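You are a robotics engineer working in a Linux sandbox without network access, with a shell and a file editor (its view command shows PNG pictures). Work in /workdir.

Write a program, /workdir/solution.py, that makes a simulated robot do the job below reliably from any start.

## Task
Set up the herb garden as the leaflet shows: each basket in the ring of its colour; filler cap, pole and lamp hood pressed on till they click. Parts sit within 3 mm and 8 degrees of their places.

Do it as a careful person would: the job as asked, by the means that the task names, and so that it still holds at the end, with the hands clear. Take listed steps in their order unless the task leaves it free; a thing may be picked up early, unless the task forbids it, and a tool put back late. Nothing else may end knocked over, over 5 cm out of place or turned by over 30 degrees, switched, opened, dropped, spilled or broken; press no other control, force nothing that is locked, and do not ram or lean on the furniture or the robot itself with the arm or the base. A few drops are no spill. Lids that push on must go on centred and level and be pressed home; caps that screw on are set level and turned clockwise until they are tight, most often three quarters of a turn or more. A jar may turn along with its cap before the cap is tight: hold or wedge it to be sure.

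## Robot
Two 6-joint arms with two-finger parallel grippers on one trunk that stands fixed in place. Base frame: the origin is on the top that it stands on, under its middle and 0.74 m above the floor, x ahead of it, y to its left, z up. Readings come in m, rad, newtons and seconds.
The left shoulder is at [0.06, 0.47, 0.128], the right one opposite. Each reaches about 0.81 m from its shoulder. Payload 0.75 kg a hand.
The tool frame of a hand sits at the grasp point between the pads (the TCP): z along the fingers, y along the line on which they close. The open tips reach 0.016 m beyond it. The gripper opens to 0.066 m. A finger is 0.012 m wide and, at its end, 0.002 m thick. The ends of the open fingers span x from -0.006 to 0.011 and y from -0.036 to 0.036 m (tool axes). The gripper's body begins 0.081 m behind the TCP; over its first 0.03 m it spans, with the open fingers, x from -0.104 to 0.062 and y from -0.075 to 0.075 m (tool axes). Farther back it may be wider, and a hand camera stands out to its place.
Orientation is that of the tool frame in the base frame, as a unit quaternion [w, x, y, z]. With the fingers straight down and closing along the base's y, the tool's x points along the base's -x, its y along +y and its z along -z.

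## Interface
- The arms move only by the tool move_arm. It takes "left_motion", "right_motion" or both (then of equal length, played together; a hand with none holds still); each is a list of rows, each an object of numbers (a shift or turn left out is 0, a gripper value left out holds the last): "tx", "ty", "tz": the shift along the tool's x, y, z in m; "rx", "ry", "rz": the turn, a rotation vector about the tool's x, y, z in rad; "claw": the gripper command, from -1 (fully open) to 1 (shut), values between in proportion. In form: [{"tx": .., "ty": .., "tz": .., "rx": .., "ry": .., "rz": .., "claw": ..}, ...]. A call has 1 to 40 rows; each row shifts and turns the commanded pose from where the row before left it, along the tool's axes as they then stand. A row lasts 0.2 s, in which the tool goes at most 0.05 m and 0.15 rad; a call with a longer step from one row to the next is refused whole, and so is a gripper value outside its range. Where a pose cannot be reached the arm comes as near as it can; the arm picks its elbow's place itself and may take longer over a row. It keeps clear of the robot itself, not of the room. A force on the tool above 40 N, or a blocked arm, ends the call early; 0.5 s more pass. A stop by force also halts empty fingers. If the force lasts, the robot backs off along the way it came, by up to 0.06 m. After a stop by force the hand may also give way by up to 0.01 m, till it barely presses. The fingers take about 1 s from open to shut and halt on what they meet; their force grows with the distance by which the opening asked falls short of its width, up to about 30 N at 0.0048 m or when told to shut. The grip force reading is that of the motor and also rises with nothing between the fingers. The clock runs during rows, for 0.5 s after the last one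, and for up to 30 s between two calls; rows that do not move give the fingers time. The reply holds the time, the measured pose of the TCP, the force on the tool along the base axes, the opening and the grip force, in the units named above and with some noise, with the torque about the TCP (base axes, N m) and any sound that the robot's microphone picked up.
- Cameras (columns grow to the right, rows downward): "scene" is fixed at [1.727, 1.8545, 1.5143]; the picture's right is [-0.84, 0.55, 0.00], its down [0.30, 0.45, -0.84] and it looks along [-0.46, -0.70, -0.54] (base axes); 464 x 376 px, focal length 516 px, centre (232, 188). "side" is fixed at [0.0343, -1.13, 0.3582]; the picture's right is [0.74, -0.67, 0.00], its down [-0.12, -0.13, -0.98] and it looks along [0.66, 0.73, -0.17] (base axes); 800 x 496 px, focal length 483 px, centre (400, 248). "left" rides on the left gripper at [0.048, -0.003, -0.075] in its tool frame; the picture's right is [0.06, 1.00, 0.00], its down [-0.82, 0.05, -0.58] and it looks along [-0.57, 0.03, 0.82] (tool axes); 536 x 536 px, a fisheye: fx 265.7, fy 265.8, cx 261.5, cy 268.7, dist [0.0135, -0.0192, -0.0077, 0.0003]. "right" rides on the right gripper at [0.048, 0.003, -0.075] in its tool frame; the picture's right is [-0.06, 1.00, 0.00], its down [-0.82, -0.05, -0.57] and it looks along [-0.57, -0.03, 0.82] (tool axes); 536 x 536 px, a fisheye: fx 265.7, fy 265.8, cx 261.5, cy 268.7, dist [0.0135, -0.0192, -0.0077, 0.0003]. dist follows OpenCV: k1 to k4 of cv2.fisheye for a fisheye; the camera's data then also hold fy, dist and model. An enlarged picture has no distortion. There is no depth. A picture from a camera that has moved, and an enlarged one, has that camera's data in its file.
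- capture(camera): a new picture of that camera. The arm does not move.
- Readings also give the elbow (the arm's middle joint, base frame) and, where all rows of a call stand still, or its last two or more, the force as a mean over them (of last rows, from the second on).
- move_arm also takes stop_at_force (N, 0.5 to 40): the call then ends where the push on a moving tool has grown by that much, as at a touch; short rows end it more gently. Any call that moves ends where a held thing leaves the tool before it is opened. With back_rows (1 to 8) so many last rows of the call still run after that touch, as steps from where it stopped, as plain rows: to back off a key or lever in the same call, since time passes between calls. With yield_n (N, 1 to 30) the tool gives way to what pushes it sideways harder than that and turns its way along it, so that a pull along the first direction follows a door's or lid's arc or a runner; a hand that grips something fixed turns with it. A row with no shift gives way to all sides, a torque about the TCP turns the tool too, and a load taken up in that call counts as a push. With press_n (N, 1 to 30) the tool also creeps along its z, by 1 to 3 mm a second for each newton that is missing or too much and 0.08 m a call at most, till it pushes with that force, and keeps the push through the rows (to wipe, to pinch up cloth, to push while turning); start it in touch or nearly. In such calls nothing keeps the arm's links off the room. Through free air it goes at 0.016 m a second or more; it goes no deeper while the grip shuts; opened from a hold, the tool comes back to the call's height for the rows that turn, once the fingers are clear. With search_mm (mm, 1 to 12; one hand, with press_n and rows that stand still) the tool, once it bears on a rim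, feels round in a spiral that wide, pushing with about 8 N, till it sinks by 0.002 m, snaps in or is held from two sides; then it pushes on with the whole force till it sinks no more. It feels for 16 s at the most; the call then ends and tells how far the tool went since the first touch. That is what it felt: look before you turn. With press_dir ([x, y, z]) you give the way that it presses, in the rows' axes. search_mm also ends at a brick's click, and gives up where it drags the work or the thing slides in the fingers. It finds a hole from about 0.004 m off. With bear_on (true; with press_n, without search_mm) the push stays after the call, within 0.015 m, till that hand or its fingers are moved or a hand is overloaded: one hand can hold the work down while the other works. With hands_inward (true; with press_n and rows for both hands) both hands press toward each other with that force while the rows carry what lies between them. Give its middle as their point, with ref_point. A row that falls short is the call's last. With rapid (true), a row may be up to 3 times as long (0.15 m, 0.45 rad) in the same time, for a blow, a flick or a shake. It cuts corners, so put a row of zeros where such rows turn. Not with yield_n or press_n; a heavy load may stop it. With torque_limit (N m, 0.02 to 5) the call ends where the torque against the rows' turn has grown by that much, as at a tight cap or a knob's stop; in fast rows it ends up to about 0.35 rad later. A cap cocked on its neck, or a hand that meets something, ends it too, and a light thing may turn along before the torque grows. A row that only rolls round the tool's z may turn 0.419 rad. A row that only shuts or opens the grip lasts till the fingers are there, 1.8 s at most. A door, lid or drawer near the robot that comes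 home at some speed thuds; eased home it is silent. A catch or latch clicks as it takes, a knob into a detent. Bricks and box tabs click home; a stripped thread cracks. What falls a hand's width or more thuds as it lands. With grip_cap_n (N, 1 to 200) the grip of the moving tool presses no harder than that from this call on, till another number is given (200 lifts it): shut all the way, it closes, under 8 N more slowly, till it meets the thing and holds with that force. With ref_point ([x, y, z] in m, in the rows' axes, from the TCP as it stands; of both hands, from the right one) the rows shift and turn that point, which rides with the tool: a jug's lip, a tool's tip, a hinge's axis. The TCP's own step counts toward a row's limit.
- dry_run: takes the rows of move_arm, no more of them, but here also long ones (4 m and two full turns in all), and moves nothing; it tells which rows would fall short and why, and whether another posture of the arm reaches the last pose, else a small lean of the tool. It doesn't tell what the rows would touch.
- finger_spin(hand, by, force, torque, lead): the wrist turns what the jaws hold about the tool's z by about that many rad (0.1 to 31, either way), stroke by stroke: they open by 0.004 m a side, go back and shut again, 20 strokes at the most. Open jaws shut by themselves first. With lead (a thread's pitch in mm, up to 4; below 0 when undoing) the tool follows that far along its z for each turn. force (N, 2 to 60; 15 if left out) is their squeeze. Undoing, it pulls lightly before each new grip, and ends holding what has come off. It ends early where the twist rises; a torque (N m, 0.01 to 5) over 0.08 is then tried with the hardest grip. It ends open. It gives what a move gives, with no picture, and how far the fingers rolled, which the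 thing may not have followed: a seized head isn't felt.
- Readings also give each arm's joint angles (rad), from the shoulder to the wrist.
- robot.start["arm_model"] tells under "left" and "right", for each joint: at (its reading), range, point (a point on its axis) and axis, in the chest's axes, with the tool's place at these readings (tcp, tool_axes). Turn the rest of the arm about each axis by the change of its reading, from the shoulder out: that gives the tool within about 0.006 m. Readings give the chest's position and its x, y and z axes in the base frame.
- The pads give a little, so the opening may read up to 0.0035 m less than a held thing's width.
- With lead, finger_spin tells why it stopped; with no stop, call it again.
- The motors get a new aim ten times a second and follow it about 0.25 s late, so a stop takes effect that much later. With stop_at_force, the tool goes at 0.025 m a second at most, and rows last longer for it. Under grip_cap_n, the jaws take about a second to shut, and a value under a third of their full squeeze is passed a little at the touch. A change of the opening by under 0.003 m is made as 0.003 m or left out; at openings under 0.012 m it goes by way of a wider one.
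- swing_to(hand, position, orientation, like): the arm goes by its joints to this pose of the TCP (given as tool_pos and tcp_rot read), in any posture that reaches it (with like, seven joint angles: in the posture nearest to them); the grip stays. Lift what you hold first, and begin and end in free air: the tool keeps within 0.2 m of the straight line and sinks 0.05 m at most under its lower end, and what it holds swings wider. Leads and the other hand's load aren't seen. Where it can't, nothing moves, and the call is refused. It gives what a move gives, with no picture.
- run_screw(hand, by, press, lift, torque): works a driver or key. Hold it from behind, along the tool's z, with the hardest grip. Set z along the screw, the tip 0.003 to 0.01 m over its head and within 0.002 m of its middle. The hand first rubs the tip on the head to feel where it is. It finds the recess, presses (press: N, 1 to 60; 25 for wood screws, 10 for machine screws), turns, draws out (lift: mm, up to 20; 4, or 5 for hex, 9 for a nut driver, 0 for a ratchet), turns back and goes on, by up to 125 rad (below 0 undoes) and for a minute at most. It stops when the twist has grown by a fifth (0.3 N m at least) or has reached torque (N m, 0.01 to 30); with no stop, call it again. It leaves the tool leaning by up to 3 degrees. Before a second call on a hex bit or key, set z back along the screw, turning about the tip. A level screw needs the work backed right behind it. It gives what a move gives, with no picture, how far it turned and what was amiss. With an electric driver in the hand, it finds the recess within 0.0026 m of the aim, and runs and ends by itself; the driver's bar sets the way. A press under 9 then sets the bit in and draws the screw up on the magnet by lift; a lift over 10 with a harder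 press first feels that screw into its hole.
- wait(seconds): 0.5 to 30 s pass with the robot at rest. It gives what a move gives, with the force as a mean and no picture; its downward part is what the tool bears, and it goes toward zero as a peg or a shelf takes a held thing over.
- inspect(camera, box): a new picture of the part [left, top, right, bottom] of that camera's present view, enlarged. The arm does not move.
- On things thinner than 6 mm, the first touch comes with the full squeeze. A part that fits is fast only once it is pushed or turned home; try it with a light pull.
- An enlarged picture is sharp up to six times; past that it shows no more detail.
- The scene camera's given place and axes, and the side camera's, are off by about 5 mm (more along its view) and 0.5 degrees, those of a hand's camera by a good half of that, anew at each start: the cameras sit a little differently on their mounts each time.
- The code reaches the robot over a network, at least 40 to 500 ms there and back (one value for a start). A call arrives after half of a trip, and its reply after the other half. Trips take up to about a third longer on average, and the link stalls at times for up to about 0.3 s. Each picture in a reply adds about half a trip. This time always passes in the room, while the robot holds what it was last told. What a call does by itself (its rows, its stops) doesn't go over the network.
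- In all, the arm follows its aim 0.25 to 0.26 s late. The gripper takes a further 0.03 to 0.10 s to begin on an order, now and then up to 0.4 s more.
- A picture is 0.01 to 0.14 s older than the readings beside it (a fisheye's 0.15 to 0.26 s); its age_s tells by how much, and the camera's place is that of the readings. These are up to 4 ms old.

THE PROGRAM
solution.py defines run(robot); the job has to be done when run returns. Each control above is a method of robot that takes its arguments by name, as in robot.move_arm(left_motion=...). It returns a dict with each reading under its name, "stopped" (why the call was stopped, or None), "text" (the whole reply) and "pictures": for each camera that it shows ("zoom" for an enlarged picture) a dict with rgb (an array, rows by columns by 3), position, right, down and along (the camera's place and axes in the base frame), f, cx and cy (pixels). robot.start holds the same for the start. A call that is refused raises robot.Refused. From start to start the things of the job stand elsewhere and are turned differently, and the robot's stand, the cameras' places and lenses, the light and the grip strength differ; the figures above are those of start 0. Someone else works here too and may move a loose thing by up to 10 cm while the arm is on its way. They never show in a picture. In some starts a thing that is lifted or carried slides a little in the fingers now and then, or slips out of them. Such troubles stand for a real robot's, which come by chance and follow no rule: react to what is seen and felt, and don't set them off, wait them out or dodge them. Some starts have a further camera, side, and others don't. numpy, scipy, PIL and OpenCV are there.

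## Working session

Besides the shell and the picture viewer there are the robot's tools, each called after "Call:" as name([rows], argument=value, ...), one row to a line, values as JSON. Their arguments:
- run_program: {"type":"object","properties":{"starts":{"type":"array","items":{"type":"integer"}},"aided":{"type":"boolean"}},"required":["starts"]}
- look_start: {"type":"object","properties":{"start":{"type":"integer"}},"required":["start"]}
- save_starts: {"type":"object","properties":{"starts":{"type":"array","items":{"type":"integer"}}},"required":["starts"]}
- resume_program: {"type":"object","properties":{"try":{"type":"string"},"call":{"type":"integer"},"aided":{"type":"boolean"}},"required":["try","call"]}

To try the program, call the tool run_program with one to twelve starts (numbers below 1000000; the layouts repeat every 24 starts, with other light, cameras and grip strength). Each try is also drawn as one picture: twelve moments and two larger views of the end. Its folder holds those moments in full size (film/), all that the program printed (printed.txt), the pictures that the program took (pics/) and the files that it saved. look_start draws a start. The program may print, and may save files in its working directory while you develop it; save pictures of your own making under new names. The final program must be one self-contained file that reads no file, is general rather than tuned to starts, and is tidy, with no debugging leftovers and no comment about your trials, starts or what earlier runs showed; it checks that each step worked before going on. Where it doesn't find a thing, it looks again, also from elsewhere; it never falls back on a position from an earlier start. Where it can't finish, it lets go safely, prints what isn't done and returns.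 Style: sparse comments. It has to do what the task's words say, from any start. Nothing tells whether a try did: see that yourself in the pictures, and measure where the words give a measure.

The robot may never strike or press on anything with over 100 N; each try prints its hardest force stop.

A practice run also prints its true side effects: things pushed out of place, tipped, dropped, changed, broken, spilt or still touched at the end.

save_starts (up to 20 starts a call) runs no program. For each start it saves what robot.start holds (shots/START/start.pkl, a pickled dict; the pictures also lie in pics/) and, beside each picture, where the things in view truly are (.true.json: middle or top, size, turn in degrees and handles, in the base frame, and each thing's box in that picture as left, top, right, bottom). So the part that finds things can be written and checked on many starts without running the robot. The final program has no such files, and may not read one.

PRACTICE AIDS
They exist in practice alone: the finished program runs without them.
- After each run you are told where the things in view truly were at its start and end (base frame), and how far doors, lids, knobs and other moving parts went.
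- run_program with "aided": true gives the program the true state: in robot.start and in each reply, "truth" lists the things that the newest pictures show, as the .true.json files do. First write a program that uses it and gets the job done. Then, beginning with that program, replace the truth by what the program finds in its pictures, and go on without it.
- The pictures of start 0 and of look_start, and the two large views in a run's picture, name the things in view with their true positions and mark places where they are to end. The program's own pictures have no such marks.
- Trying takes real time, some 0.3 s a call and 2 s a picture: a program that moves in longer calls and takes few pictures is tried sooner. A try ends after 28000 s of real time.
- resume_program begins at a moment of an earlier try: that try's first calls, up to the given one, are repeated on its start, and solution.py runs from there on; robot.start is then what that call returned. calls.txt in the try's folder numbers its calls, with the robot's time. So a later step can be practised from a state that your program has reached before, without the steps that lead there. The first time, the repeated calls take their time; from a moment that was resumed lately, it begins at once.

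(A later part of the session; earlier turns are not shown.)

```bash
cd /workdir; ls -R runs/003_start0; cat runs/003_start0/calls.txt | cut -c1-200; grep -v "^left_\|^right_\|^chest" runs/003_start0/printed.txt | cut -c1-600
```

```text
runs/003_start0:
calls.txt
film
film.png
pics
printed.txt
solution.py

runs/003_start0/film:
00_0s.png
01_0s.png
02_0s.png
03_6s.png
04_6s.png
05_6s.png
06_6s.png
07_6s.png
08_6s.png
09_11s.png
10_11s.png
11_11s.png

runs/003_start0/pics:
000_left.json
000_left.png
000_right.json
000_right.png
000_scene.json
000_scene.png
000_side.json
000_side.png
002_left.json
002_left.png
003_zoom.json
003_zoom.png
005_left.json
005_left.png
007_left.json
007_left.png
008_zoom.json
008_zoom.png
012_right.json
012_right.png
013_zoom.json
013_zoom.png
1 1.6 s swing_to
2 2.0 s capture
3 2.5 s inspect
4 3.5 s capture
5 4.4 s capture
6 4.9 s inspect
7 6.1 s swing_to
8 8.5 s swing_to
9 8.8 s capture
10 9.3 s inspect
11 11.1 s move_arm
dict_keys(['stopped', 'text', 'clock', 'left_tool_pos', 'left_tcp_rot', 'left_contact_force', 'left_moment', 'left_finger_gap', 'left_grasp_force', 'left_joint angles', 'left_elbow', 'right_tool_pos', 'right_tcp_rot', 'right_contact_force', 'right_moment', 'right_finger_gap', 'right_grasp_force', 'right_joint angles', 'right_elbow', 'chest position', 'chest axes', 'truth', 'pictures', 'arm_model'])
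['herb garden tank', 'water pump', 'grow deck', 'green seed basket', 'peat cone', 'sprouting dome', 'yellow seed basket', 'peat cone', 'sprouting dome', 'red seed basket', 'peat cone', 'sprouting dome', 'purple seed basket', 'peat cone', 'sprouting dome', 'blue seed basket']
clock: 1.6
['stopped', 'text', 'taken', 'truth', 'pictures']
[{'name': 'herb garden tank', 'centre': [0.483, 0.097, 0.038], 'size': [0.27, 0.152, 0.075], 'yaw': 138.0, 'tilt': 0, 'foot_top_z': [0.0, 0.075]}, {'name': 'water pump', 'centre': [0.5, 0.461, 0.025], 'size': [0.044, 0.032, 0.042], 'yaw': -176.0, 'tilt': 0, 'foot_top_z': [0.004, 0.046]}, {'name': 'grow deck', 'centre': [0.422, -0.233, 0.018], 'size': [0.27, 0.125, 0.028], 'yaw': 94.0, 'tilt': 0, 'foot_top_z': [0.004, 0.032]}]
{'position': array([0.3745, 0.3743, 0.2872]), 'right': array([-0.0582,  0.9983,  0.0094]), 'down': array([0.8294, 0.0431, 0.557 ]), 'along': array([ 0.5555,  0.0402, -0.8305]), 'f': 404.7, 'cx': 259.0, 'cy': 346.5, 'age_s': 0.22, 'rgb': (536, 536, 3)}
refused it found no way there; nothing moved
['stopped', 'text', 'taken', 'truth', 'pictures']
[{'name': 'herb garden tank', 'centre': [0.483, 0.097, 0.038], 'size': [0.27, 0.152, 0.075], 'yaw': 138.0, 'tilt': 0, 'foot_top_z': [0.0, 0.075]}, {'name': 'water pump', 'centre': [0.5, 0.461, 0.025], 'size': [0.044, 0.032, 0.042], 'yaw': -176.0, 'tilt': 0, 'foot_top_z': [0.004, 0.046]}, {'name': 'grow deck', 'centre': [0.422, -0.233, 0.018], 'size': [0.27, 0.125, 0.028], 'yaw': 94.0, 'tilt': 0, 'foot_top_z': [0.004, 0.032]}]
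refused it found no way there; nothing moved
['stopped', 'text', 'taken', 'truth', 'pictures']
[{'name': 'herb garden tank', 'centre': [0.483, 0.097, 0.038], 'size': [0.27, 0.152, 0.075], 'yaw': 138.0, 'tilt': 0, 'foot_top_z': [0.0, 0.075]}, {'name': 'water pump', 'centre': [0.5, 0.461, 0.025], 'size': [0.044, 0.032, 0.042], 'yaw': -176.0, 'tilt': 0, 'foot_top_z': [0.004, 0.046]}, {'name': 'grow deck', 'centre': [0.422, -0.233, 0.018], 'size': [0.27, 0.125, 0.028], 'yaw': 94.0, 'tilt': 0, 'foot_top_z': [0.004, 0.032]}]
clock: 6.1
clock: 8.5
['stopped', 'text', 'taken', 'truth', 'pictures']
[{'name': 'herb garden tank', 'centre': [0.483, 0.097, 0.038], 'size': [0.27, 0.152, 0.075], 'yaw': 138.0, 'tilt': 0, 'foot_top_z': [0.0, 0.075]}, {'name': 'water pump', 'centre': [0.5, 0.461, 0.025], 'size': [0.044, 0.032, 0.042], 'yaw': -176.0, 'tilt': 0, 'foot_top_z': [0.004, 0.046]}, {'name': 'grow deck', 'centre': [0.422, -0.233, 0.018], 'size': [0.27, 0.125, 0.028], 'yaw': 94.0, 'tilt': 0, 'foot_top_z': [0.004, 0.032]}]
clock: 11.1
right joints allow a turn about the tool's z of: [2.443, -3.491]
```

View /workdir/runs/003_start0/film.png

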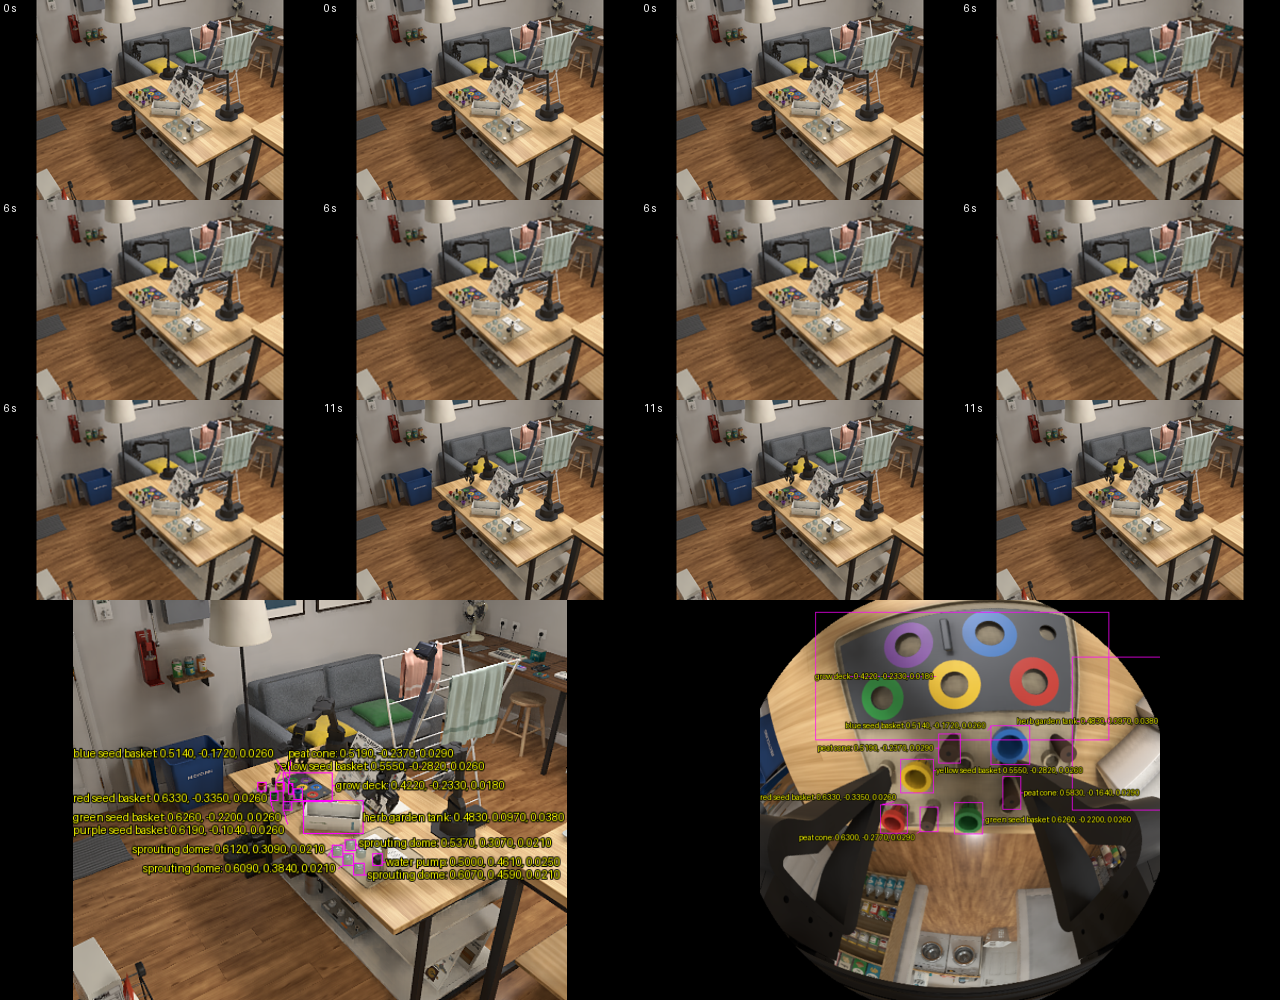

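```bash
cd /workdir; cat > mont.py <<'E'
import sys
from PIL import Image, ImageDraw
def mont(files,out='/tmp/m.png',cols=2,size=None,label=True):
    ims=[Image.open(f).convert('RGB') for f in files]
    if size: ims=[i.resize((size,int(i.height*size/i.width)),Image.LANCZOS) for i in ims]
    w=max(i.width for i in ims);h=max(i.height for i in ims)
    rows=(len(ims)+cols-1)//cols
    m=Image.new('RGB',(w*cols,h*rows))
    for k,i in enumerate(ims):
        if label: ImageDraw.Draw(i).text((2,2),files[k].split('/')[-1],fill=(255,255,0))
        m.paste(i,((k%cols)*w,(k//cols)*h))
    m.save(out)
if __name__=='__main__':
    mont(sys.argv[3:],cols=int(sys.argv[1]),size=int(sys.argv[2]) or None)
E
cd runs/003_start0/pics; python3 /workdir/mont.py 2 0 002_left.png 003_zoom.png 012_right.png 013_zoom.png
```

```text
(no output)
```

View /tmp/m.png

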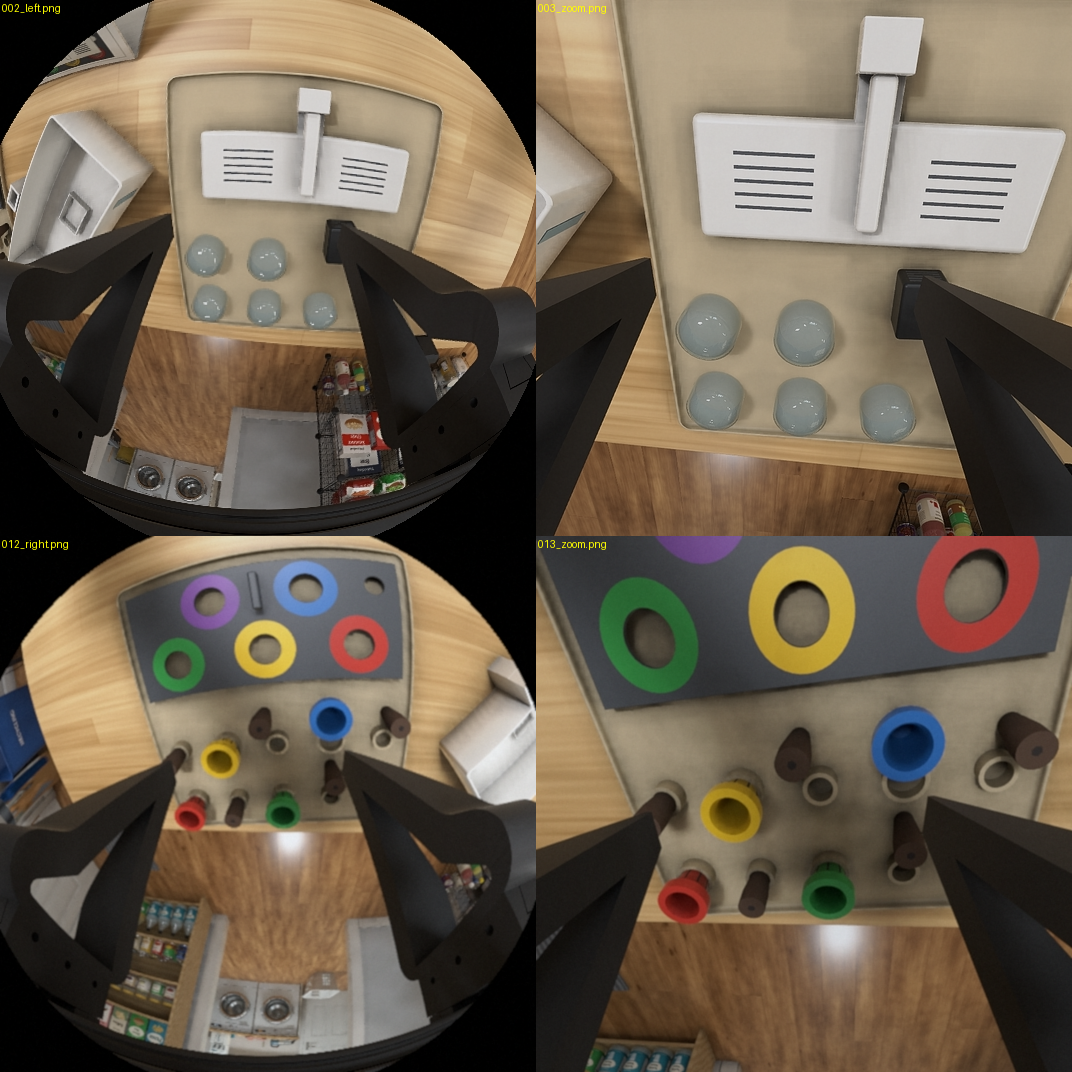

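```bash
cd /workdir; python3 - <<'E'
import pickle,numpy as np
for s in (0,1,6):
    st=pickle.load(open(f'shots/{s}/start.pkl','rb'))
    for h in ('left','right'):
        m=st['arm_model'][h]
        P=np.array(m['point']);print(s,h,m['at'],np.round([np.linalg.norm(P[3]-P[1]),np.linalg.norm(P[5]-P[3]),np.linalg.norm(np.array(m['tcp'])-P[5])],4),P[1],st['chest position'], 'upper ang',np.arctan2(np.hypot(*(P[3]-P[1])[:2]),(P[3]-P[1])[2])-m['at'][1], 'fore',np.arctan2(np.hypot(*(P[5]-P[3])[:2]),(P[5]-P[3])[2])-m['at'][1]-m['at'][3])
        c=st['pictures'][h]
        from scipy.spatial.transform import Rotation as Rot
        q=st[h+'_tcp_rot'];R=Rot.from_quat([*q[1:],q[0]]).as_matrix()
        print('   cam',np.round(R.T@(c['position']-st[h+'_tool_pos']),4),np.round(R.T@c['along'],3),np.round(R.T@c['right'],3),c['f'],c['fy'],c['cx'],c['cy'],c['dist'],c['rgb'].shape)
    for k in('scene','side'):
        c=st['pictures'][k];print(k,c['position'],c['f'],c['rgb'].shape)
E
```

```text
0 left [0.87895, 0.15219, 0.0, 1.27322, 0.0014, 1.7366, 0.87284] [0.3058 0.3    0.1997] [0.06 0.47 0.  ] [0.0001, -0.0002, 0.128] upper ang 0.19590277214716362 fore -0.00013910395546390397
   cam [ 0.0483 -0.0039 -0.0754] [-0.576  0.034  0.817] [0.06  0.998 0.001] 265.7 265.8 261.5 268.7 [ 0.0135 -0.0192 -0.0077  0.0003] (536, 536, 3)
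0 right [-0.61418, 0.03037, 0.0, 1.5783, -0.00209, 1.56102, -0.61313] [0.3059 0.3    0.1997] [ 0.06 -0.47  0.  ] [0.0001, -0.0002, 0.128] upper ang 0.19603465383032526 fore 0.00013965122120151996
   cam [ 0.0477  0.0024 -0.0763] [-0.574 -0.033  0.818] [-0.06   0.998 -0.001] 265.7 265.8 261.5 268.7 [ 0.0135 -0.0192 -0.0077  0.0003] (536, 536, 3)
scene [1.727  1.8545 1.5143] 516.5 (376, 464, 3)
side [ 0.0343 -1.13    0.3582] 483.0 (496, 800, 3)
1 left [-0.88436, 0.0295, 0.0, 1.56469, -0.0014, 1.57499, -0.88122] [0.3059 0.2999 0.1998] [0.06 0.47 0.  ] [0.0001, 0.0001, 0.1281] upper ang 0.19585336884157264 fore -5.363317036821691e-05
   cam [ 0.0489 -0.0038 -0.0758] [-0.574  0.035  0.818] [ 0.059  0.998 -0.001] 265.7 265.8 261.5 268.7 [ 0.0135 -0.0192 -0.0077  0.0003] (536, 536, 3)
1 right [-0.61523, 0.04136, 0.0, 1.41319, -0.0014, 1.71531, -0.61069] [0.3059 0.3    0.1997] [ 0.06 -0.47  0.  ] [0.0001, 0.0001, 0.1281] upper ang 0.1958902094984887 fore -2.194474217742659e-05
   cam [ 0.048   0.0027 -0.0766] [-0.573 -0.035  0.819] [-0.06   0.998  0.001] 265.7 265.8 261.5 268.7 [ 0.0135 -0.0192 -0.0077  0.0003] (536, 536, 3)
scene [-0.0807 -0.1878  0.93  ] 258.4 (376, 464, 3)
side [2.1177 2.4692 0.9314] 681.4 (496, 800, 3)
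6 left [-0.84893, 0.03019, 0.0, 1.56416, -0.0014, 1.57464, -0.84509] [0.3059 0.3    0.1998] [0.06 0.47 0.  ] [-0.0, 0.0002, 0.128] upper ang 0.1959586472710722 fore 0.00011472200340634231
   cam [ 0.0477 -0.0015 -0.0761] [-0.574  0.034  0.818] [ 0.059  0.998 -0.   ] 265.7 265.8 261.5 268.7 [ 0.0135 -0.0192 -0.0077  0.0003] (536, 536, 3)
6 right [0.93445, 0.43197, 0.0, 0.96621, 0.00122, 1.7661, 0.9252] [0.3058 0.3    0.1998] [ 0.06 -0.47  0.  ] [-0.0, 0.0002, 0.128] upper ang 0.19599180949854528 fore 8.43785203574754e-05
   cam [ 0.0479  0.0035 -0.0767] [-0.575 -0.034  0.818] [-0.06   0.998 -0.   ] 265.7 265.8 261.5 268.7 [ 0.0135 -0.0192 -0.0077  0.0003] (536, 536, 3)
scene [-0.0242 -0.342   0.8056] 329.6 (376, 464, 3)
side [1.807  2.5595 0.807 ] 681.4 (496, 800, 3)
```

```bash
cd /workdir; python3 - <<'E'
import pickle,numpy as np
for s in range(24):
    st=pickle.load(open(f'shots/{s}/start.pkl','rb'))
    print(s,*[(k,list(np.round(st['pictures'][k]['position'],2).tolist()),st['pictures'][k]['f']) for k in('scene','side')], st['pictures']['left']['f'],st['pictures']['left']['rgb'].shape[0], st['left_finger_gap'])
E
python3 mont.py 4 400 shots/{1,2,3,4,5,6,7,8,9,10,11,12}/pics/000_scene.png
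```

```text
0 ('scene', [1.73, 1.85, 1.51], 516.5) ('side', [0.03, -1.13, 0.36], 483.0) 265.7 536 0.0659
1 ('scene', [-0.08, -0.19, 0.93], 258.4) ('side', [2.12, 2.47, 0.93], 681.4) 265.7 536 0.066
2 ('scene', [0.09, 0.18, 1.3], 254.0) ('side', [1.62, 2.19, 1.3], 681.4) 265.7 536 0.066
3 ('scene', [2.16, 1.94, 1.54], 516.5) ('side', [-0.78, -0.18, 1.02], 681.4) 265.7 536 0.066
4 ('scene', [0.13, -0.13, 1.23], 256.2) ('side', [1.43, 1.97, 1.23], 681.4) 265.7 536 0.0661
5 ('scene', [1.56, 2.17, 0.91], 516.5) ('side', [-0.06, -0.93, 0.34], 555.9) 265.7 536 0.066
6 ('scene', [-0.02, -0.34, 0.81], 329.6) ('side', [1.81, 2.56, 0.81], 681.4) 265.7 536 0.066
7 ('scene', [-0.08, -0.6, 0.35], 334.8) ('side', [1.51, 2.19, 1.14], 681.4) 265.7 536 0.0659
8 ('scene', [2.05, 2.57, 0.92], 516.5) ('side', [-0.13, -0.12, 0.62], 417.7) 265.7 536 0.066
9 ('scene', [1.41, 1.77, 1.44], 516.5) ('side', [-0.1, 0.11, 0.64], 343.5) 265.7 536 0.0661
10 ('scene', [0.01, -0.64, 0.96], 311.6) ('side', [1.67, 2.38, 0.96], 681.4) 265.7 536 0.0659
11 ('scene', [1.59, 1.73, 1.58], 516.5) ('side', [0.37, -0.92, 1.3], 421.0) 265.7 536 0.066
12 ('scene', [-0.18, 0.18, 0.44], 189.7) ('side', [1.6, 2.37, 0.44], 681.4) 265.7 536 0.066
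13 ('scene', [-0.12, -0.36, 0.6], 343.9) ('side', [1.59, 1.84, 1.47], 681.4) 265.7 536 0.0661
14 ('scene', [1.47, 1.9, 1.32], 516.5) ('side', [0.05, -0.7, 0.9], 345.6) 265.7 536 0.0659
15 ('scene', [1.26, 2.15, 0.7], 516.5) ('side', [-0.13, -0.23, 0.7], 519.8) 265.7 536 0.066
16 ('scene', [1.63, 1.94, 1.53], 516.5) ('side', [0.21, -1.23, 0.38], 417.1) 265.7 536 0.066
17 ('scene', [1.81, 1.86, 1.55], 516.5) ('side', [1.44, 2.24, 0.66], 681.4) 265.7 536 0.066
18 ('scene', [2.0, 2.15, 1.18], 516.5) ('side', [0.39, -1.67, 0.51], 466.3) 265.7 536 0.066
19 ('scene', [-0.33, -0.9, 0.48], 391.2) ('side', [1.53, 2.26, 1.26], 681.4) 265.7 536 0.0659
20 ('scene', [-0.13, -1.38, 0.45], 336.7) ('side', [1.79, 2.05, 1.46], 681.4) 265.7 536 0.0659
21 ('scene', [-0.08, -0.21, 0.78], 223.2) ('side', [1.9, 2.03, 1.35], 681.4) 265.7 536 0.0661
22 ('scene', [-0.16, 0.23, 0.48], 198.5) ('side', [1.66, 2.37, 0.48], 681.4) 265.7 536 0.066
23 ('scene', [2.03, 4.1, 1.41], 374.4) ('side', [-0.43, -0.28, 0.86], 681.4) 265.7 536 0.066
```

View /tmp/m.png

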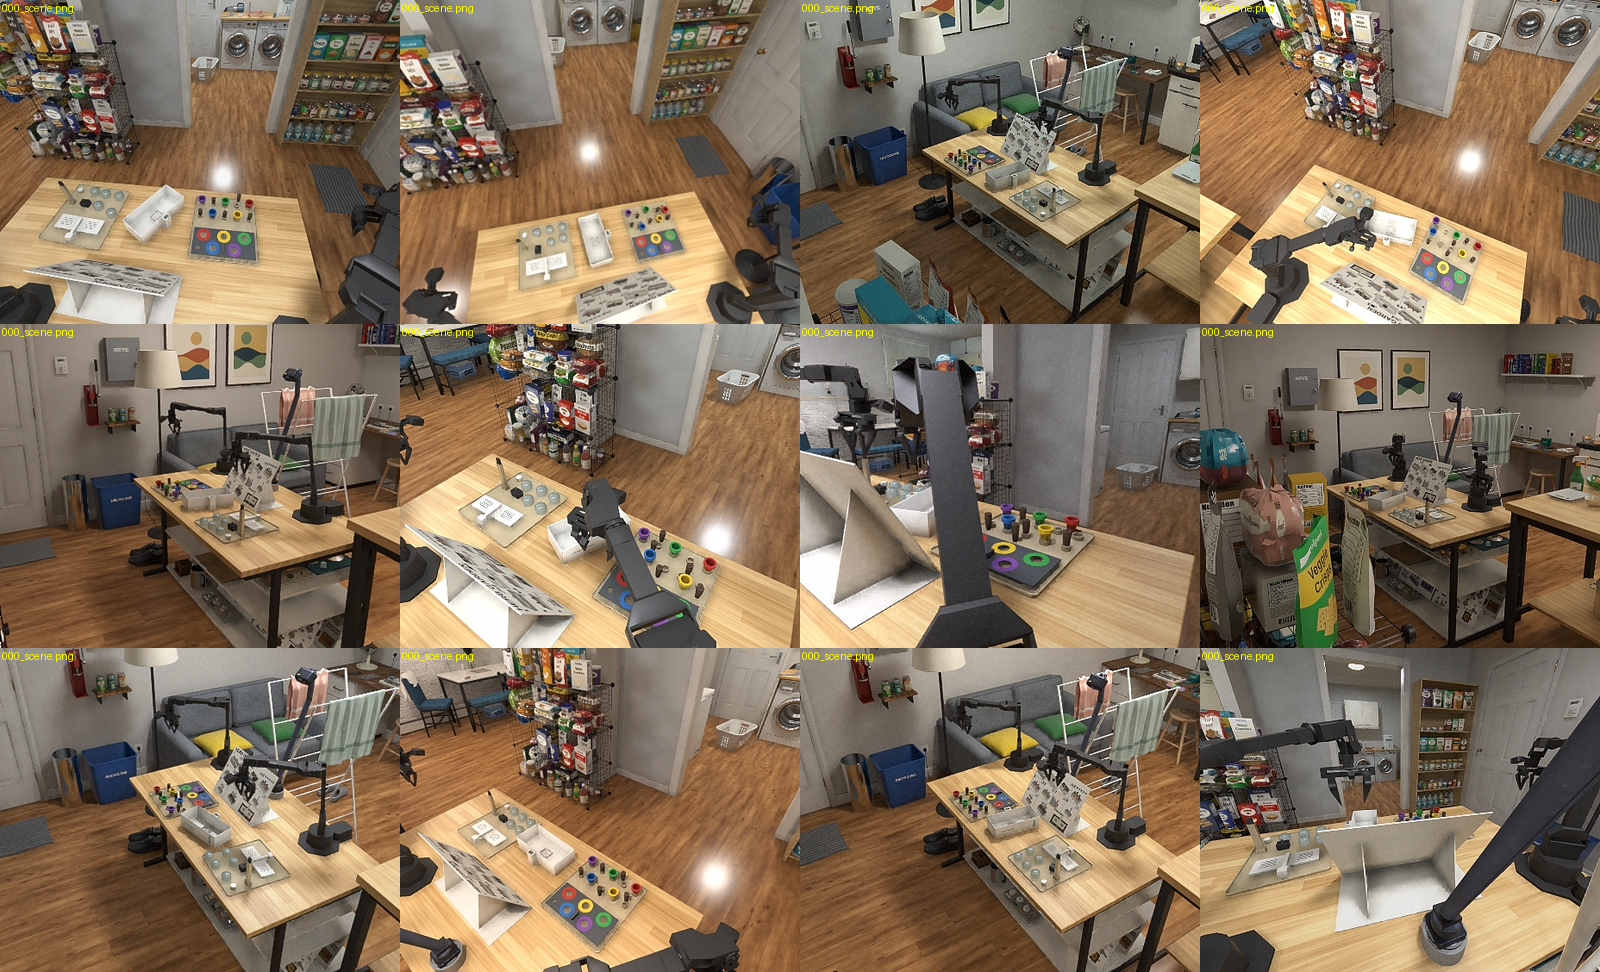

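```bash
cd /workdir; cat > kin.py <<'E'
import numpy as np
from scipy.spatial.transform import Rotation as Rot
def rx(a):
    c,s=np.cos(a),np.sin(a); return np.array([[1,0,0],[0,c,-s],[0,s,c]])
def ry(a):
    c,s=np.cos(a),np.sin(a); return np.array([[c,0,s],[0,1,0],[-s,0,c]])
def rz(a):
    c,s=np.cos(a),np.sin(a); return np.array([[c,-s,0],[s,c,0],[0,0,1]])
DOWN=np.diag([-1.,1,-1])
L1,L2,L3,A0=0.3059,0.3,0.1998,0.196
SH={'left':np.array([.06,.47,.128]),'right':np.array([.06,-.47,.128])}
SG={'left':-1,'right':1}
def fk(h,q):
    s=SG[h]
    R=rz(s*q[0]); e=SH[h]+R@ry(q[1]+A0)@[0,0,L1]
    R=R@ry(q[1]+q[3]); w=e+R@[0,0,L2]
    R=R@rz(s*q[4])@ry(q[5])@rz(s*q[6])
    return w+R[:,2]*L3,R,e,w
def ik(h,p,R):
    s=SG[h]; w=np.asarray(p)-R[:,2]*L3-SH[h]
    d=np.linalg.norm(w)
    if d>L1+L2-1e-4: return None
    hd=np.arctan2(w[1],w[0]); el=np.arctan2(np.hypot(w[0],w[1]),w[2])
    a=np.arccos((L1*L1+d*d-L2*L2)/(2*L1*d)); b=np.arccos((L2*L2+d*d-L1*L1)/(2*L2*d))
    q2=el-a-A0; q4=el+b-q2
    M=(rz(hd)@ry(q2+q4)).T@R
    q6=np.arccos(np.clip(M[2,2],-1,1)); q5=np.arctan2(M[1,2],M[0,2]); q7=np.arctan2(M[2,1],-M[2,0])
    return np.array([s*hd,q2,0,q4,s*q5,q6,s*q7])
def quat(R):
    q=Rot.from_matrix(R).as_quat(); return [float(q[3]),float(q[0]),float(q[1]),float(q[2])]
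def mat(q):
    return Rot.from_quat([q[1],q[2],q[3],q[0]]).as_matrix()
def look(campos,target,up=(0,0,1)):
    "tool pose such that the camera looks at target"
    a=np.array(target,float)-campos; a/=np.linalg.norm(a)
    r=np.cross(a,up); r/=np.linalg.norm(r); d=np.cross(a,r)
    Rc=np.array([[0,1,0],[-.818,0,-.575],[-.575,0,.818]]).T
    R=np.array([r,d,a]).T@Rc.T
    R=Rot.from_matrix(R).as_matrix()
    return np.array(campos)-R@[.048,0,-.076],R
E
python3 - <<'E'
from kin import *
import pickle
for s in (0,3,6):
    st=pickle.load(open(f'shots/{s}/start.pkl','rb'))
    for h in SH:
        p,R,e,w=fk(h,st[h+'_joint angles']); print(np.round(p-st[h+'_tool_pos'],4),np.round(Rot.from_matrix(R.T@mat(st[h+'_tcp_rot'])).as_rotvec(),4),np.round(ik(h,p,R)-st[h+'_joint angles'],3))
for cp in ([.42,.1,.3],[.42,.05,.32],[.4,0.05,.3],[.45,.15,.3]):
  for up in ((0,0,1),(0,0,-1)):
    p,R=look(np.array(cp),[.2,0,.15],up); print(cp,up,p.round(3),R[:,2].round(2),None if ik('left',p,R) is None else ik('left',p,R).round(2))
E
```

```text
[-0.0007 -0.0002 -0.0004] [-0.0008 -0.0012 -0.0013] [ 0. -0.  0.  0. -0.  0.  0.]
[0.0004 0.0001 0.0001] [-0.0004 -0.0008  0.001 ] [ 0. -0.  0.  0.  0.  0.  0.]
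[ 0.0003  0.0001 -0.0002] [-0.0006 -0.0002  0.0004] [ 0. -0.  0. -0.  0.  0.  0.]
[ 0.0001 -0.0001  0.0001] [-0.001  -0.0011  0.001 ] [ 0.  0.  0. -0.  0.  0.  0.]
[ 0.     -0.0001  0.0001] [ 0.0016 -0.001  -0.001 ] [ 0. -0.  0.  0.  0. -0.  0.]
[-0.0001  0.0001 -0.0007] [-0.0004 -0.0022  0.0014] [ 0.  0.  0.  0.  0. -0.  0.]
[0.42, 0.1, 0.3] (0, 0, 1) [0.348 0.067 0.256] [-0.91 -0.41  0.06] [0.6  0.88 0.   0.78 1.58 2.12 1.5 ]
[0.42, 0.1, 0.3] (0, 0, -1) [0.353 0.069 0.249] [-0.36 -0.16 -0.92] [ 0.79  0.71  0.    0.46  0.43  2.07 -1.73]
[0.42, 0.05, 0.32] (0, 0, 1) [0.347 0.034 0.27 ] [-0.97 -0.22 -0.03] None
[0.42, 0.05, 0.32] (0, 0, -1) [0.353 0.035 0.262] [-0.3  -0.07 -0.95] None
[0.4, 0.05, 0.3] (0, 0, 1) [0.327 0.032 0.251] [-0.97 -0.24 -0.02] None
[0.4, 0.05, 0.3] (0, 0, -1) [0.332 0.033 0.244] [-0.31 -0.08 -0.95] None
[0.45, 0.15, 0.3] (0, 0, 1) [0.38  0.108 0.263] [-0.85 -0.51  0.14] [0.49 0.82 0.   0.94 1.62 2.13 1.44]
[0.45, 0.15, 0.3] (0, 0, -1) [0.383 0.11  0.255] [-0.4  -0.24 -0.89] [ 0.66  0.64  0.    0.6   0.51  2.04 -1.74]
```

```bash
cd /workdir; (cat kin.py; cat <<'E'
def run(robot):
    def sw(h,p,R):
        try:
            r=robot.swing_to(hand=h,position=[float(x) for x in p],orientation=quat(R),like=[float(x) for x in ik(h,p,R)])
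        except robot.Refused as e: print('refused',e)
    def cap(h): return robot.capture(camera=h)
    def ins(h,b): return robot.inspect(camera=h,box=b)
    sw('left',*look(np.array([.47,.17,.3]),[.2,0,.2],(0,0,-1)))
    cap('left')
    ins('left',[140,20,400,280])
    sw('left',*look(np.array([.47,.17,.3]),[.2,0,.3],(0,0,-1)))
    cap('left')
    ins('left',[140,20,400,280])
    ins('left',[160,120,370,330])
    sw('left',[0.42,0.38,0.25],DOWN)
    sw('left',[0.45,0.53,0.25],DOWN)
    cap('left')
    ins('left',[140,100,400,360])
    sw('left',*look(np.array([.3,.55,.22]),[.55,.5,.05],(0,0,-1)))
    cap('left')
    ins('left',[160,120,370,330])
E
) > solution.py
```

```text
(no output)
```

Call:
run_program(starts=[0])

```text
start 0: the program crashed; ended at 4 s after 3 calls; force stops 0; side effects: none; picture: runs/004_start0/film.png
truly, at the start (base frame, m): herb garden tank middle [0.483, 0.097, 0.038], turned 138.0 degrees; water pump middle [0.5, 0.461, 0.025], turned -176.0 degrees; grow deck middle [0.422, -0.233, 0.018], turned 94.0 degrees; green seed basket middle [0.626, -0.22, 0.026], turned 94.0 degrees; peat cone middle [0.63, -0.277, 0.029], turned 94.0 degrees; sprouting dome middle [0.612, 0.309, 0.021], turned 92.0 degrees; yellow seed basket middle [0.555, -0.282, 0.026], turned 94.0 degrees; peat cone middle [0.583, -0.164, 0.029], turned -58.0 degrees; sprouting dome middle [0.609, 0.384, 0.021], turned 92.0 degrees; red seed basket middle [0.633, -0.335, 0.026], turned 94.0 degrees; peat cone middle [0.559, -0.34, 0.029], turned 94.0 degrees; sprouting dome middle [0.607, 0.459, 0.021], turned 92.0 degrees; purple seed basket middle [0.619, -0.104, 0.026], turned 94.0 degrees; peat cone middle [0.519, -0.237, 0.029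], turned 109.0 degrees; sprouting dome middle [0.537, 0.307, 0.021], turned 92.0 degrees; blue seed basket middle [0.514, -0.172, 0.026], turned -57.0 degrees
truly, at the end (base frame, m): herb garden tank middle [0.483, 0.097, 0.038], turned 138.0 degrees; water pump middle [0.5, 0.461, 0.025], turned -176.0 degrees; grow deck middle [0.422, -0.233, 0.018], turned 94.0 degrees; green seed basket middle [0.626, -0.22, 0.026], turned 94.0 degrees; peat cone middle [0.63, -0.277, 0.029], turned 94.0 degrees; sprouting dome middle [0.612, 0.309, 0.021], turned 92.0 degrees; yellow seed basket middle [0.555, -0.282, 0.026], turned 94.0 degrees; peat cone middle [0.583, -0.164, 0.029], turned -58.0 degrees; sprouting dome middle [0.609, 0.384, 0.021], turned 92.0 degrees; red seed basket middle [0.633, -0.335, 0.026], turned 94.0 degrees; peat cone middle [0.559, -0.34, 0.029], turned 94.0 degrees; sprouting dome middle [0.607, 0.459, 0.021], turned 92.0 degrees; purple seed basket middle [0.619, -0.104, 0.026], turned 94.0 degrees; peat cone middle [0.519, -0.237, 0.029], turned 109.0 degrees; sprouting dome middle [0.537, 0.307, 0.021], turned 92.0 degrees; blue seed basket middle [0.514, -0.172, 0.026], turned -57.0 degrees
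Traceback (most recent call last):
  File "solution.py", line 51, in run
    sw('left',*look(np.array([.47,.17,.3]),[.2,0,.3],(0,0,-1)))
    ~~^^^^^^^^^^^^^^^^^^^^^^^^^^^^^^^^^^^^^^^^^^^^^^^^^^^^^^^^^
  File "solution.py", line 44, in sw
    r=robot.swing_to(hand=h,position=[float(x) for x in p],orientation=quat(R),like=[float(x) for x in ik(h,p,R)])
                                                                                                       ~~^^^^^^^
TypeError: 'NoneType' object is not iterable
```

```bash
cd /workdir; (cat kin.py; cat <<'E'
def run(robot):
    def sw(h,p,R):
        q=ik(h,p,R)
        if q is None: print('no ik'); return
        try:
            r=robot.swing_to(hand=h,position=[float(x) for x in p],orientation=quat(R),like=[float(x) for x in q])
        except robot.Refused as e: print('refused',e)
    def cap(h): return robot.capture(camera=h)
    def ins(h,b): return robot.inspect(camera=h,box=b)
    sw('left',*look(np.array([.45,.17,.3]),[.2,0,.17],(0,0,-1)))
    cap('left')
    ins('left',[150,230,370,450])
    ins('left',[150,80,370,300])
    sw('left',*look(np.array([.43,.12,.2]),[.2,0,.2],(0,0,1)))
    cap('left')
    ins('left',[140,20,400,280])
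    ins('left',[160,180,370,390])
    sw('left',[0.42,0.28,0.25],DOWN)
    sw('left',[0.45,0.53,0.25],DOWN)
    cap('left')
    ins('left',[140,100,400,360])
    sw('left',*look(np.array([.3,.55,.22]),[.55,.5,.05],(0,0,-1)))
    cap('left')
    ins('left',[160,120,370,330])
E
) > solution.py; python3 - <<'E'
from kin import *
print(ik('left',*look(np.array([.45,.17,.3]),[.2,0,.17],(0,0,-1))),ik('left',*look(np.array([.43,.12,.2]),[.2,0,.2],(0,0,1))),look(np.array([.43,.12,.2]),[.2,0,.2],(0,0,1)))
E
```

```text
[ 0.60999851  0.56669427  0.          0.72923796  0.56748126  1.99391911
 -1.73509841] [0.62777653 0.97768895 0.         1.14296766 1.95925844 2.2287586
 1.30360235] (array([0.35040306, 0.07847116, 0.20443656]), array([[ 5.09850277e-01, -4.62566007e-01, -7.25317437e-01],
       [ 2.66008840e-01,  8.86584846e-01, -3.78426489e-01],
       [ 8.18102678e-01,  5.55111512e-17,  5.75072176e-01]]))
```

```bash
cd /workdir; python3 - <<'E'
s=open('solution.py').read()
s=s.replace("""    sw('left',*look(np.array([.43,.12,.2]),[.2,0,.2],(0,0,1)))
    cap('left')
    ins('left',[140,20,400,280])
    ins('left',[160,180,370,390])
""","""    sw('left',*look(np.array([.40,.09,.26]),[.2,0,.12],(0,0,-1)))
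    cap('left')
    ins('left',[140,20,400,280])
    ins('left',[150,240,380,470])
""")
open('solution.py','w').write(s)
from kin import *
print(ik('left',*look(np.array([.40,.09,.26]),[.2,0,.12],(0,0,-1))),look(np.array([.40,.09,.26]),[.2,0,.12],(0,0,-1))[0])
E
```

```text
[ 0.83591853  0.58036182  0.          0.83479635  0.38390863  1.83243589
 -1.80224094] [0.33316694 0.05992512 0.20795344]
```

Call:
run_program(starts=[0])

```text
start 0: the program ran to its end; ended at 16 s after 15 calls; force stops 0; side effects: none; picture: runs/005_start0/film.png
truly, at the start (base frame, m): herb garden tank middle [0.483, 0.097, 0.038], turned 138.0 degrees; water pump middle [0.5, 0.461, 0.025], turned -176.0 degrees; grow deck middle [0.422, -0.233, 0.018], turned 94.0 degrees; green seed basket middle [0.626, -0.22, 0.026], turned 94.0 degrees; peat cone middle [0.63, -0.277, 0.029], turned 94.0 degrees; sprouting dome middle [0.612, 0.309, 0.021], turned 92.0 degrees; yellow seed basket middle [0.555, -0.282, 0.026], turned 94.0 degrees; peat cone middle [0.583, -0.164, 0.029], turned -58.0 degrees; sprouting dome middle [0.609, 0.384, 0.021], turned 92.0 degrees; red seed basket middle [0.633, -0.335, 0.026], turned 94.0 degrees; peat cone middle [0.559, -0.34, 0.029], turned 94.0 degrees; sprouting dome middle [0.607, 0.459, 0.021], turned 92.0 degrees; purple seed basket middle [0.619, -0.104, 0.026], turned 94.0 degrees; peat cone middle [0.519, -0.237, 0.029], turned 109.0 degrees; sprouting dome middle [0.537, 0.307, 0.021], turned 92.0 degrees; blue seed basket middle [0.514, -0.172, 0.026], turned -57.0 degrees
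truly, at the end (base frame, m): herb garden tank middle [0.483, 0.097, 0.038], turned 138.0 degrees; water pump middle [0.5, 0.461, 0.025], turned -176.0 degrees; grow deck middle [0.422, -0.233, 0.018], turned 94.0 degrees; green seed basket middle [0.626, -0.22, 0.026], turned 94.0 degrees; peat cone middle [0.63, -0.277, 0.029], turned 94.0 degrees; sprouting dome middle [0.612, 0.309, 0.021], turned 92.0 degrees; yellow seed basket middle [0.555, -0.282, 0.026], turned 94.0 degrees; peat cone middle [0.583, -0.164, 0.029], turned -58.0 degrees; sprouting dome middle [0.609, 0.384, 0.021], turned 92.0 degrees; red seed basket middle [0.633, -0.335, 0.026], turned 94.0 degrees; peat cone middle [0.559, -0.34, 0.029], turned 94.0 degrees; sprouting dome middle [0.607, 0.459, 0.021], turned 92.0 degrees; purple seed basket middle [0.619, -0.104, 0.026], turned 94.0 degrees; peat cone middle [0.519, -0.237, 0.029], turned 109.0 degrees; sprouting dome middle [0.537, 0.307, 0.021], turned 92.0 degrees; blue seed basket middle [0.514, -0.172, 0.026], turned -57.0 degrees
```

```bash
cd /workdir/runs/005_start0/pics; python3 - <<'E'
from PIL import Image
import glob
fs=sorted(f for f in glob.glob('*.png') if not f.startswith('000'))
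print(fs)
ims=[Image.open(f).rotate(180) for f in fs[:6]]
m=Image.new('RGB',(536*3,536*2))
for k,i in enumerate(ims): m.paste(i,((k%3)*536,(k//3)*536))
m.save('/tmp/m.png')
E
```

```text
['002_left.png', '003_zoom.png', '004_zoom.png', '007_left.png', '008_zoom.png', '009_zoom.png', '013_left.png', '014_zoom.png', '016_left.png', '017_zoom.png']
```

View /tmp/m.png

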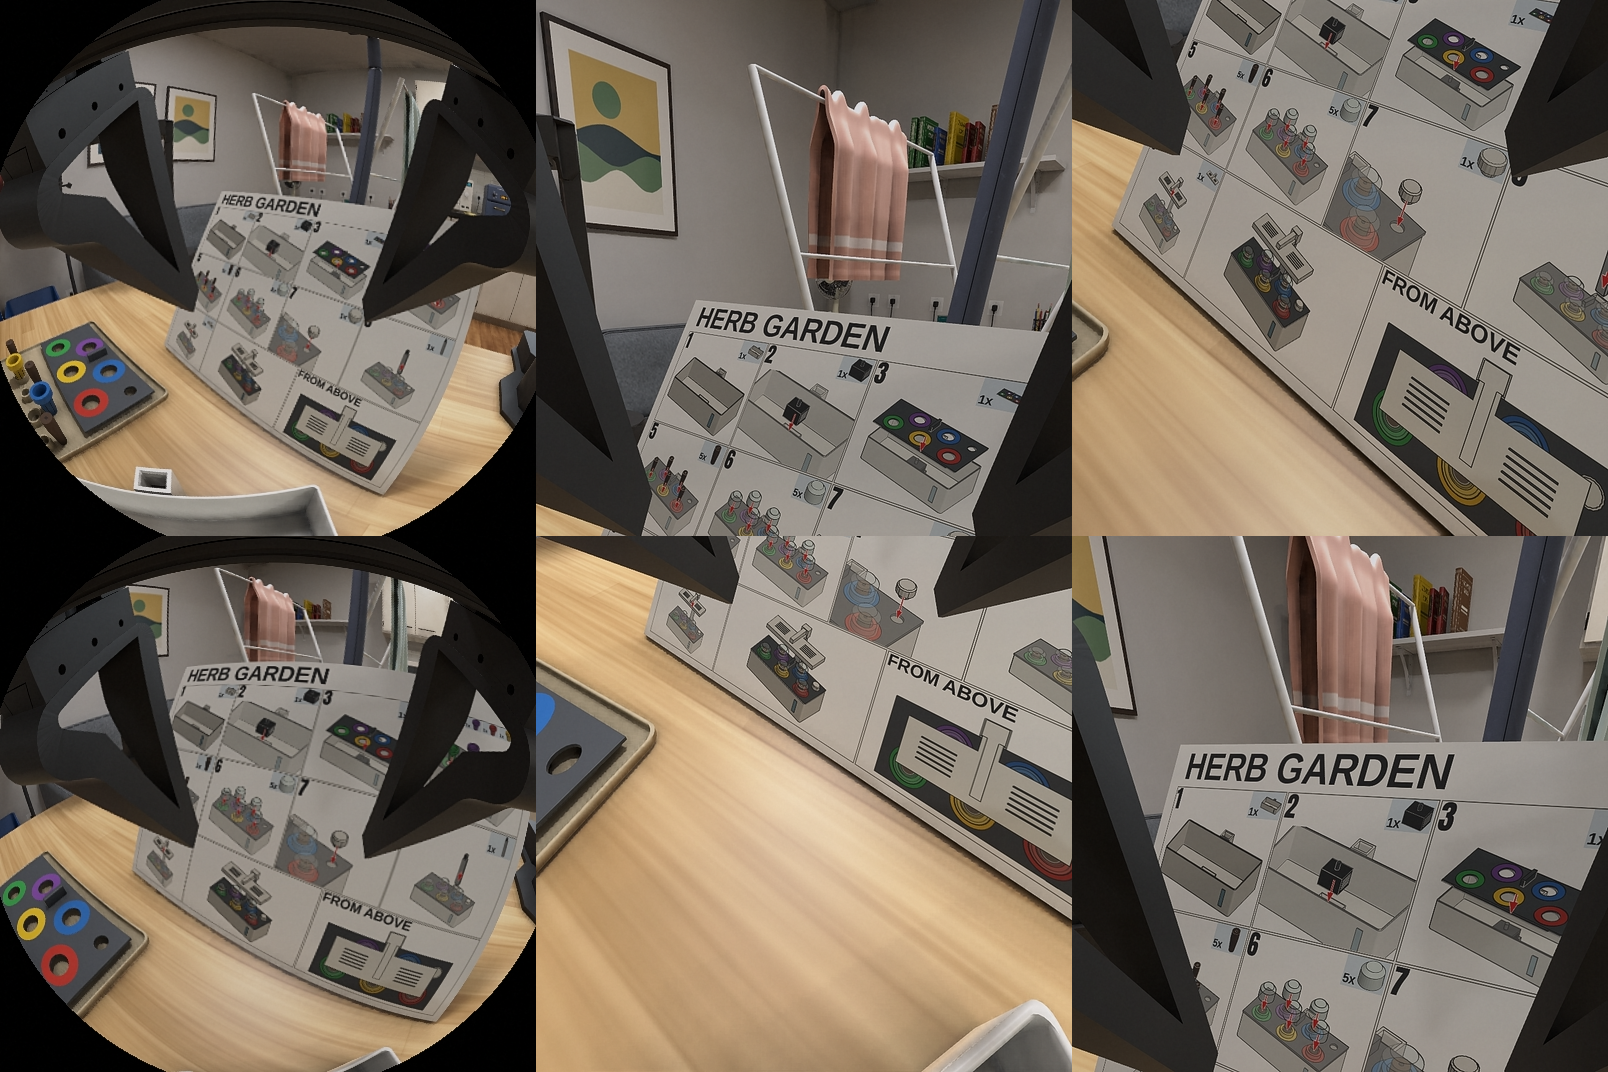

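```bash
cd /workdir/runs/005_start0/pics; python3 /workdir/mont.py 2 0 013_left.png 014_zoom.png 016_left.png 017_zoom.png
```

```text
(no output)
```

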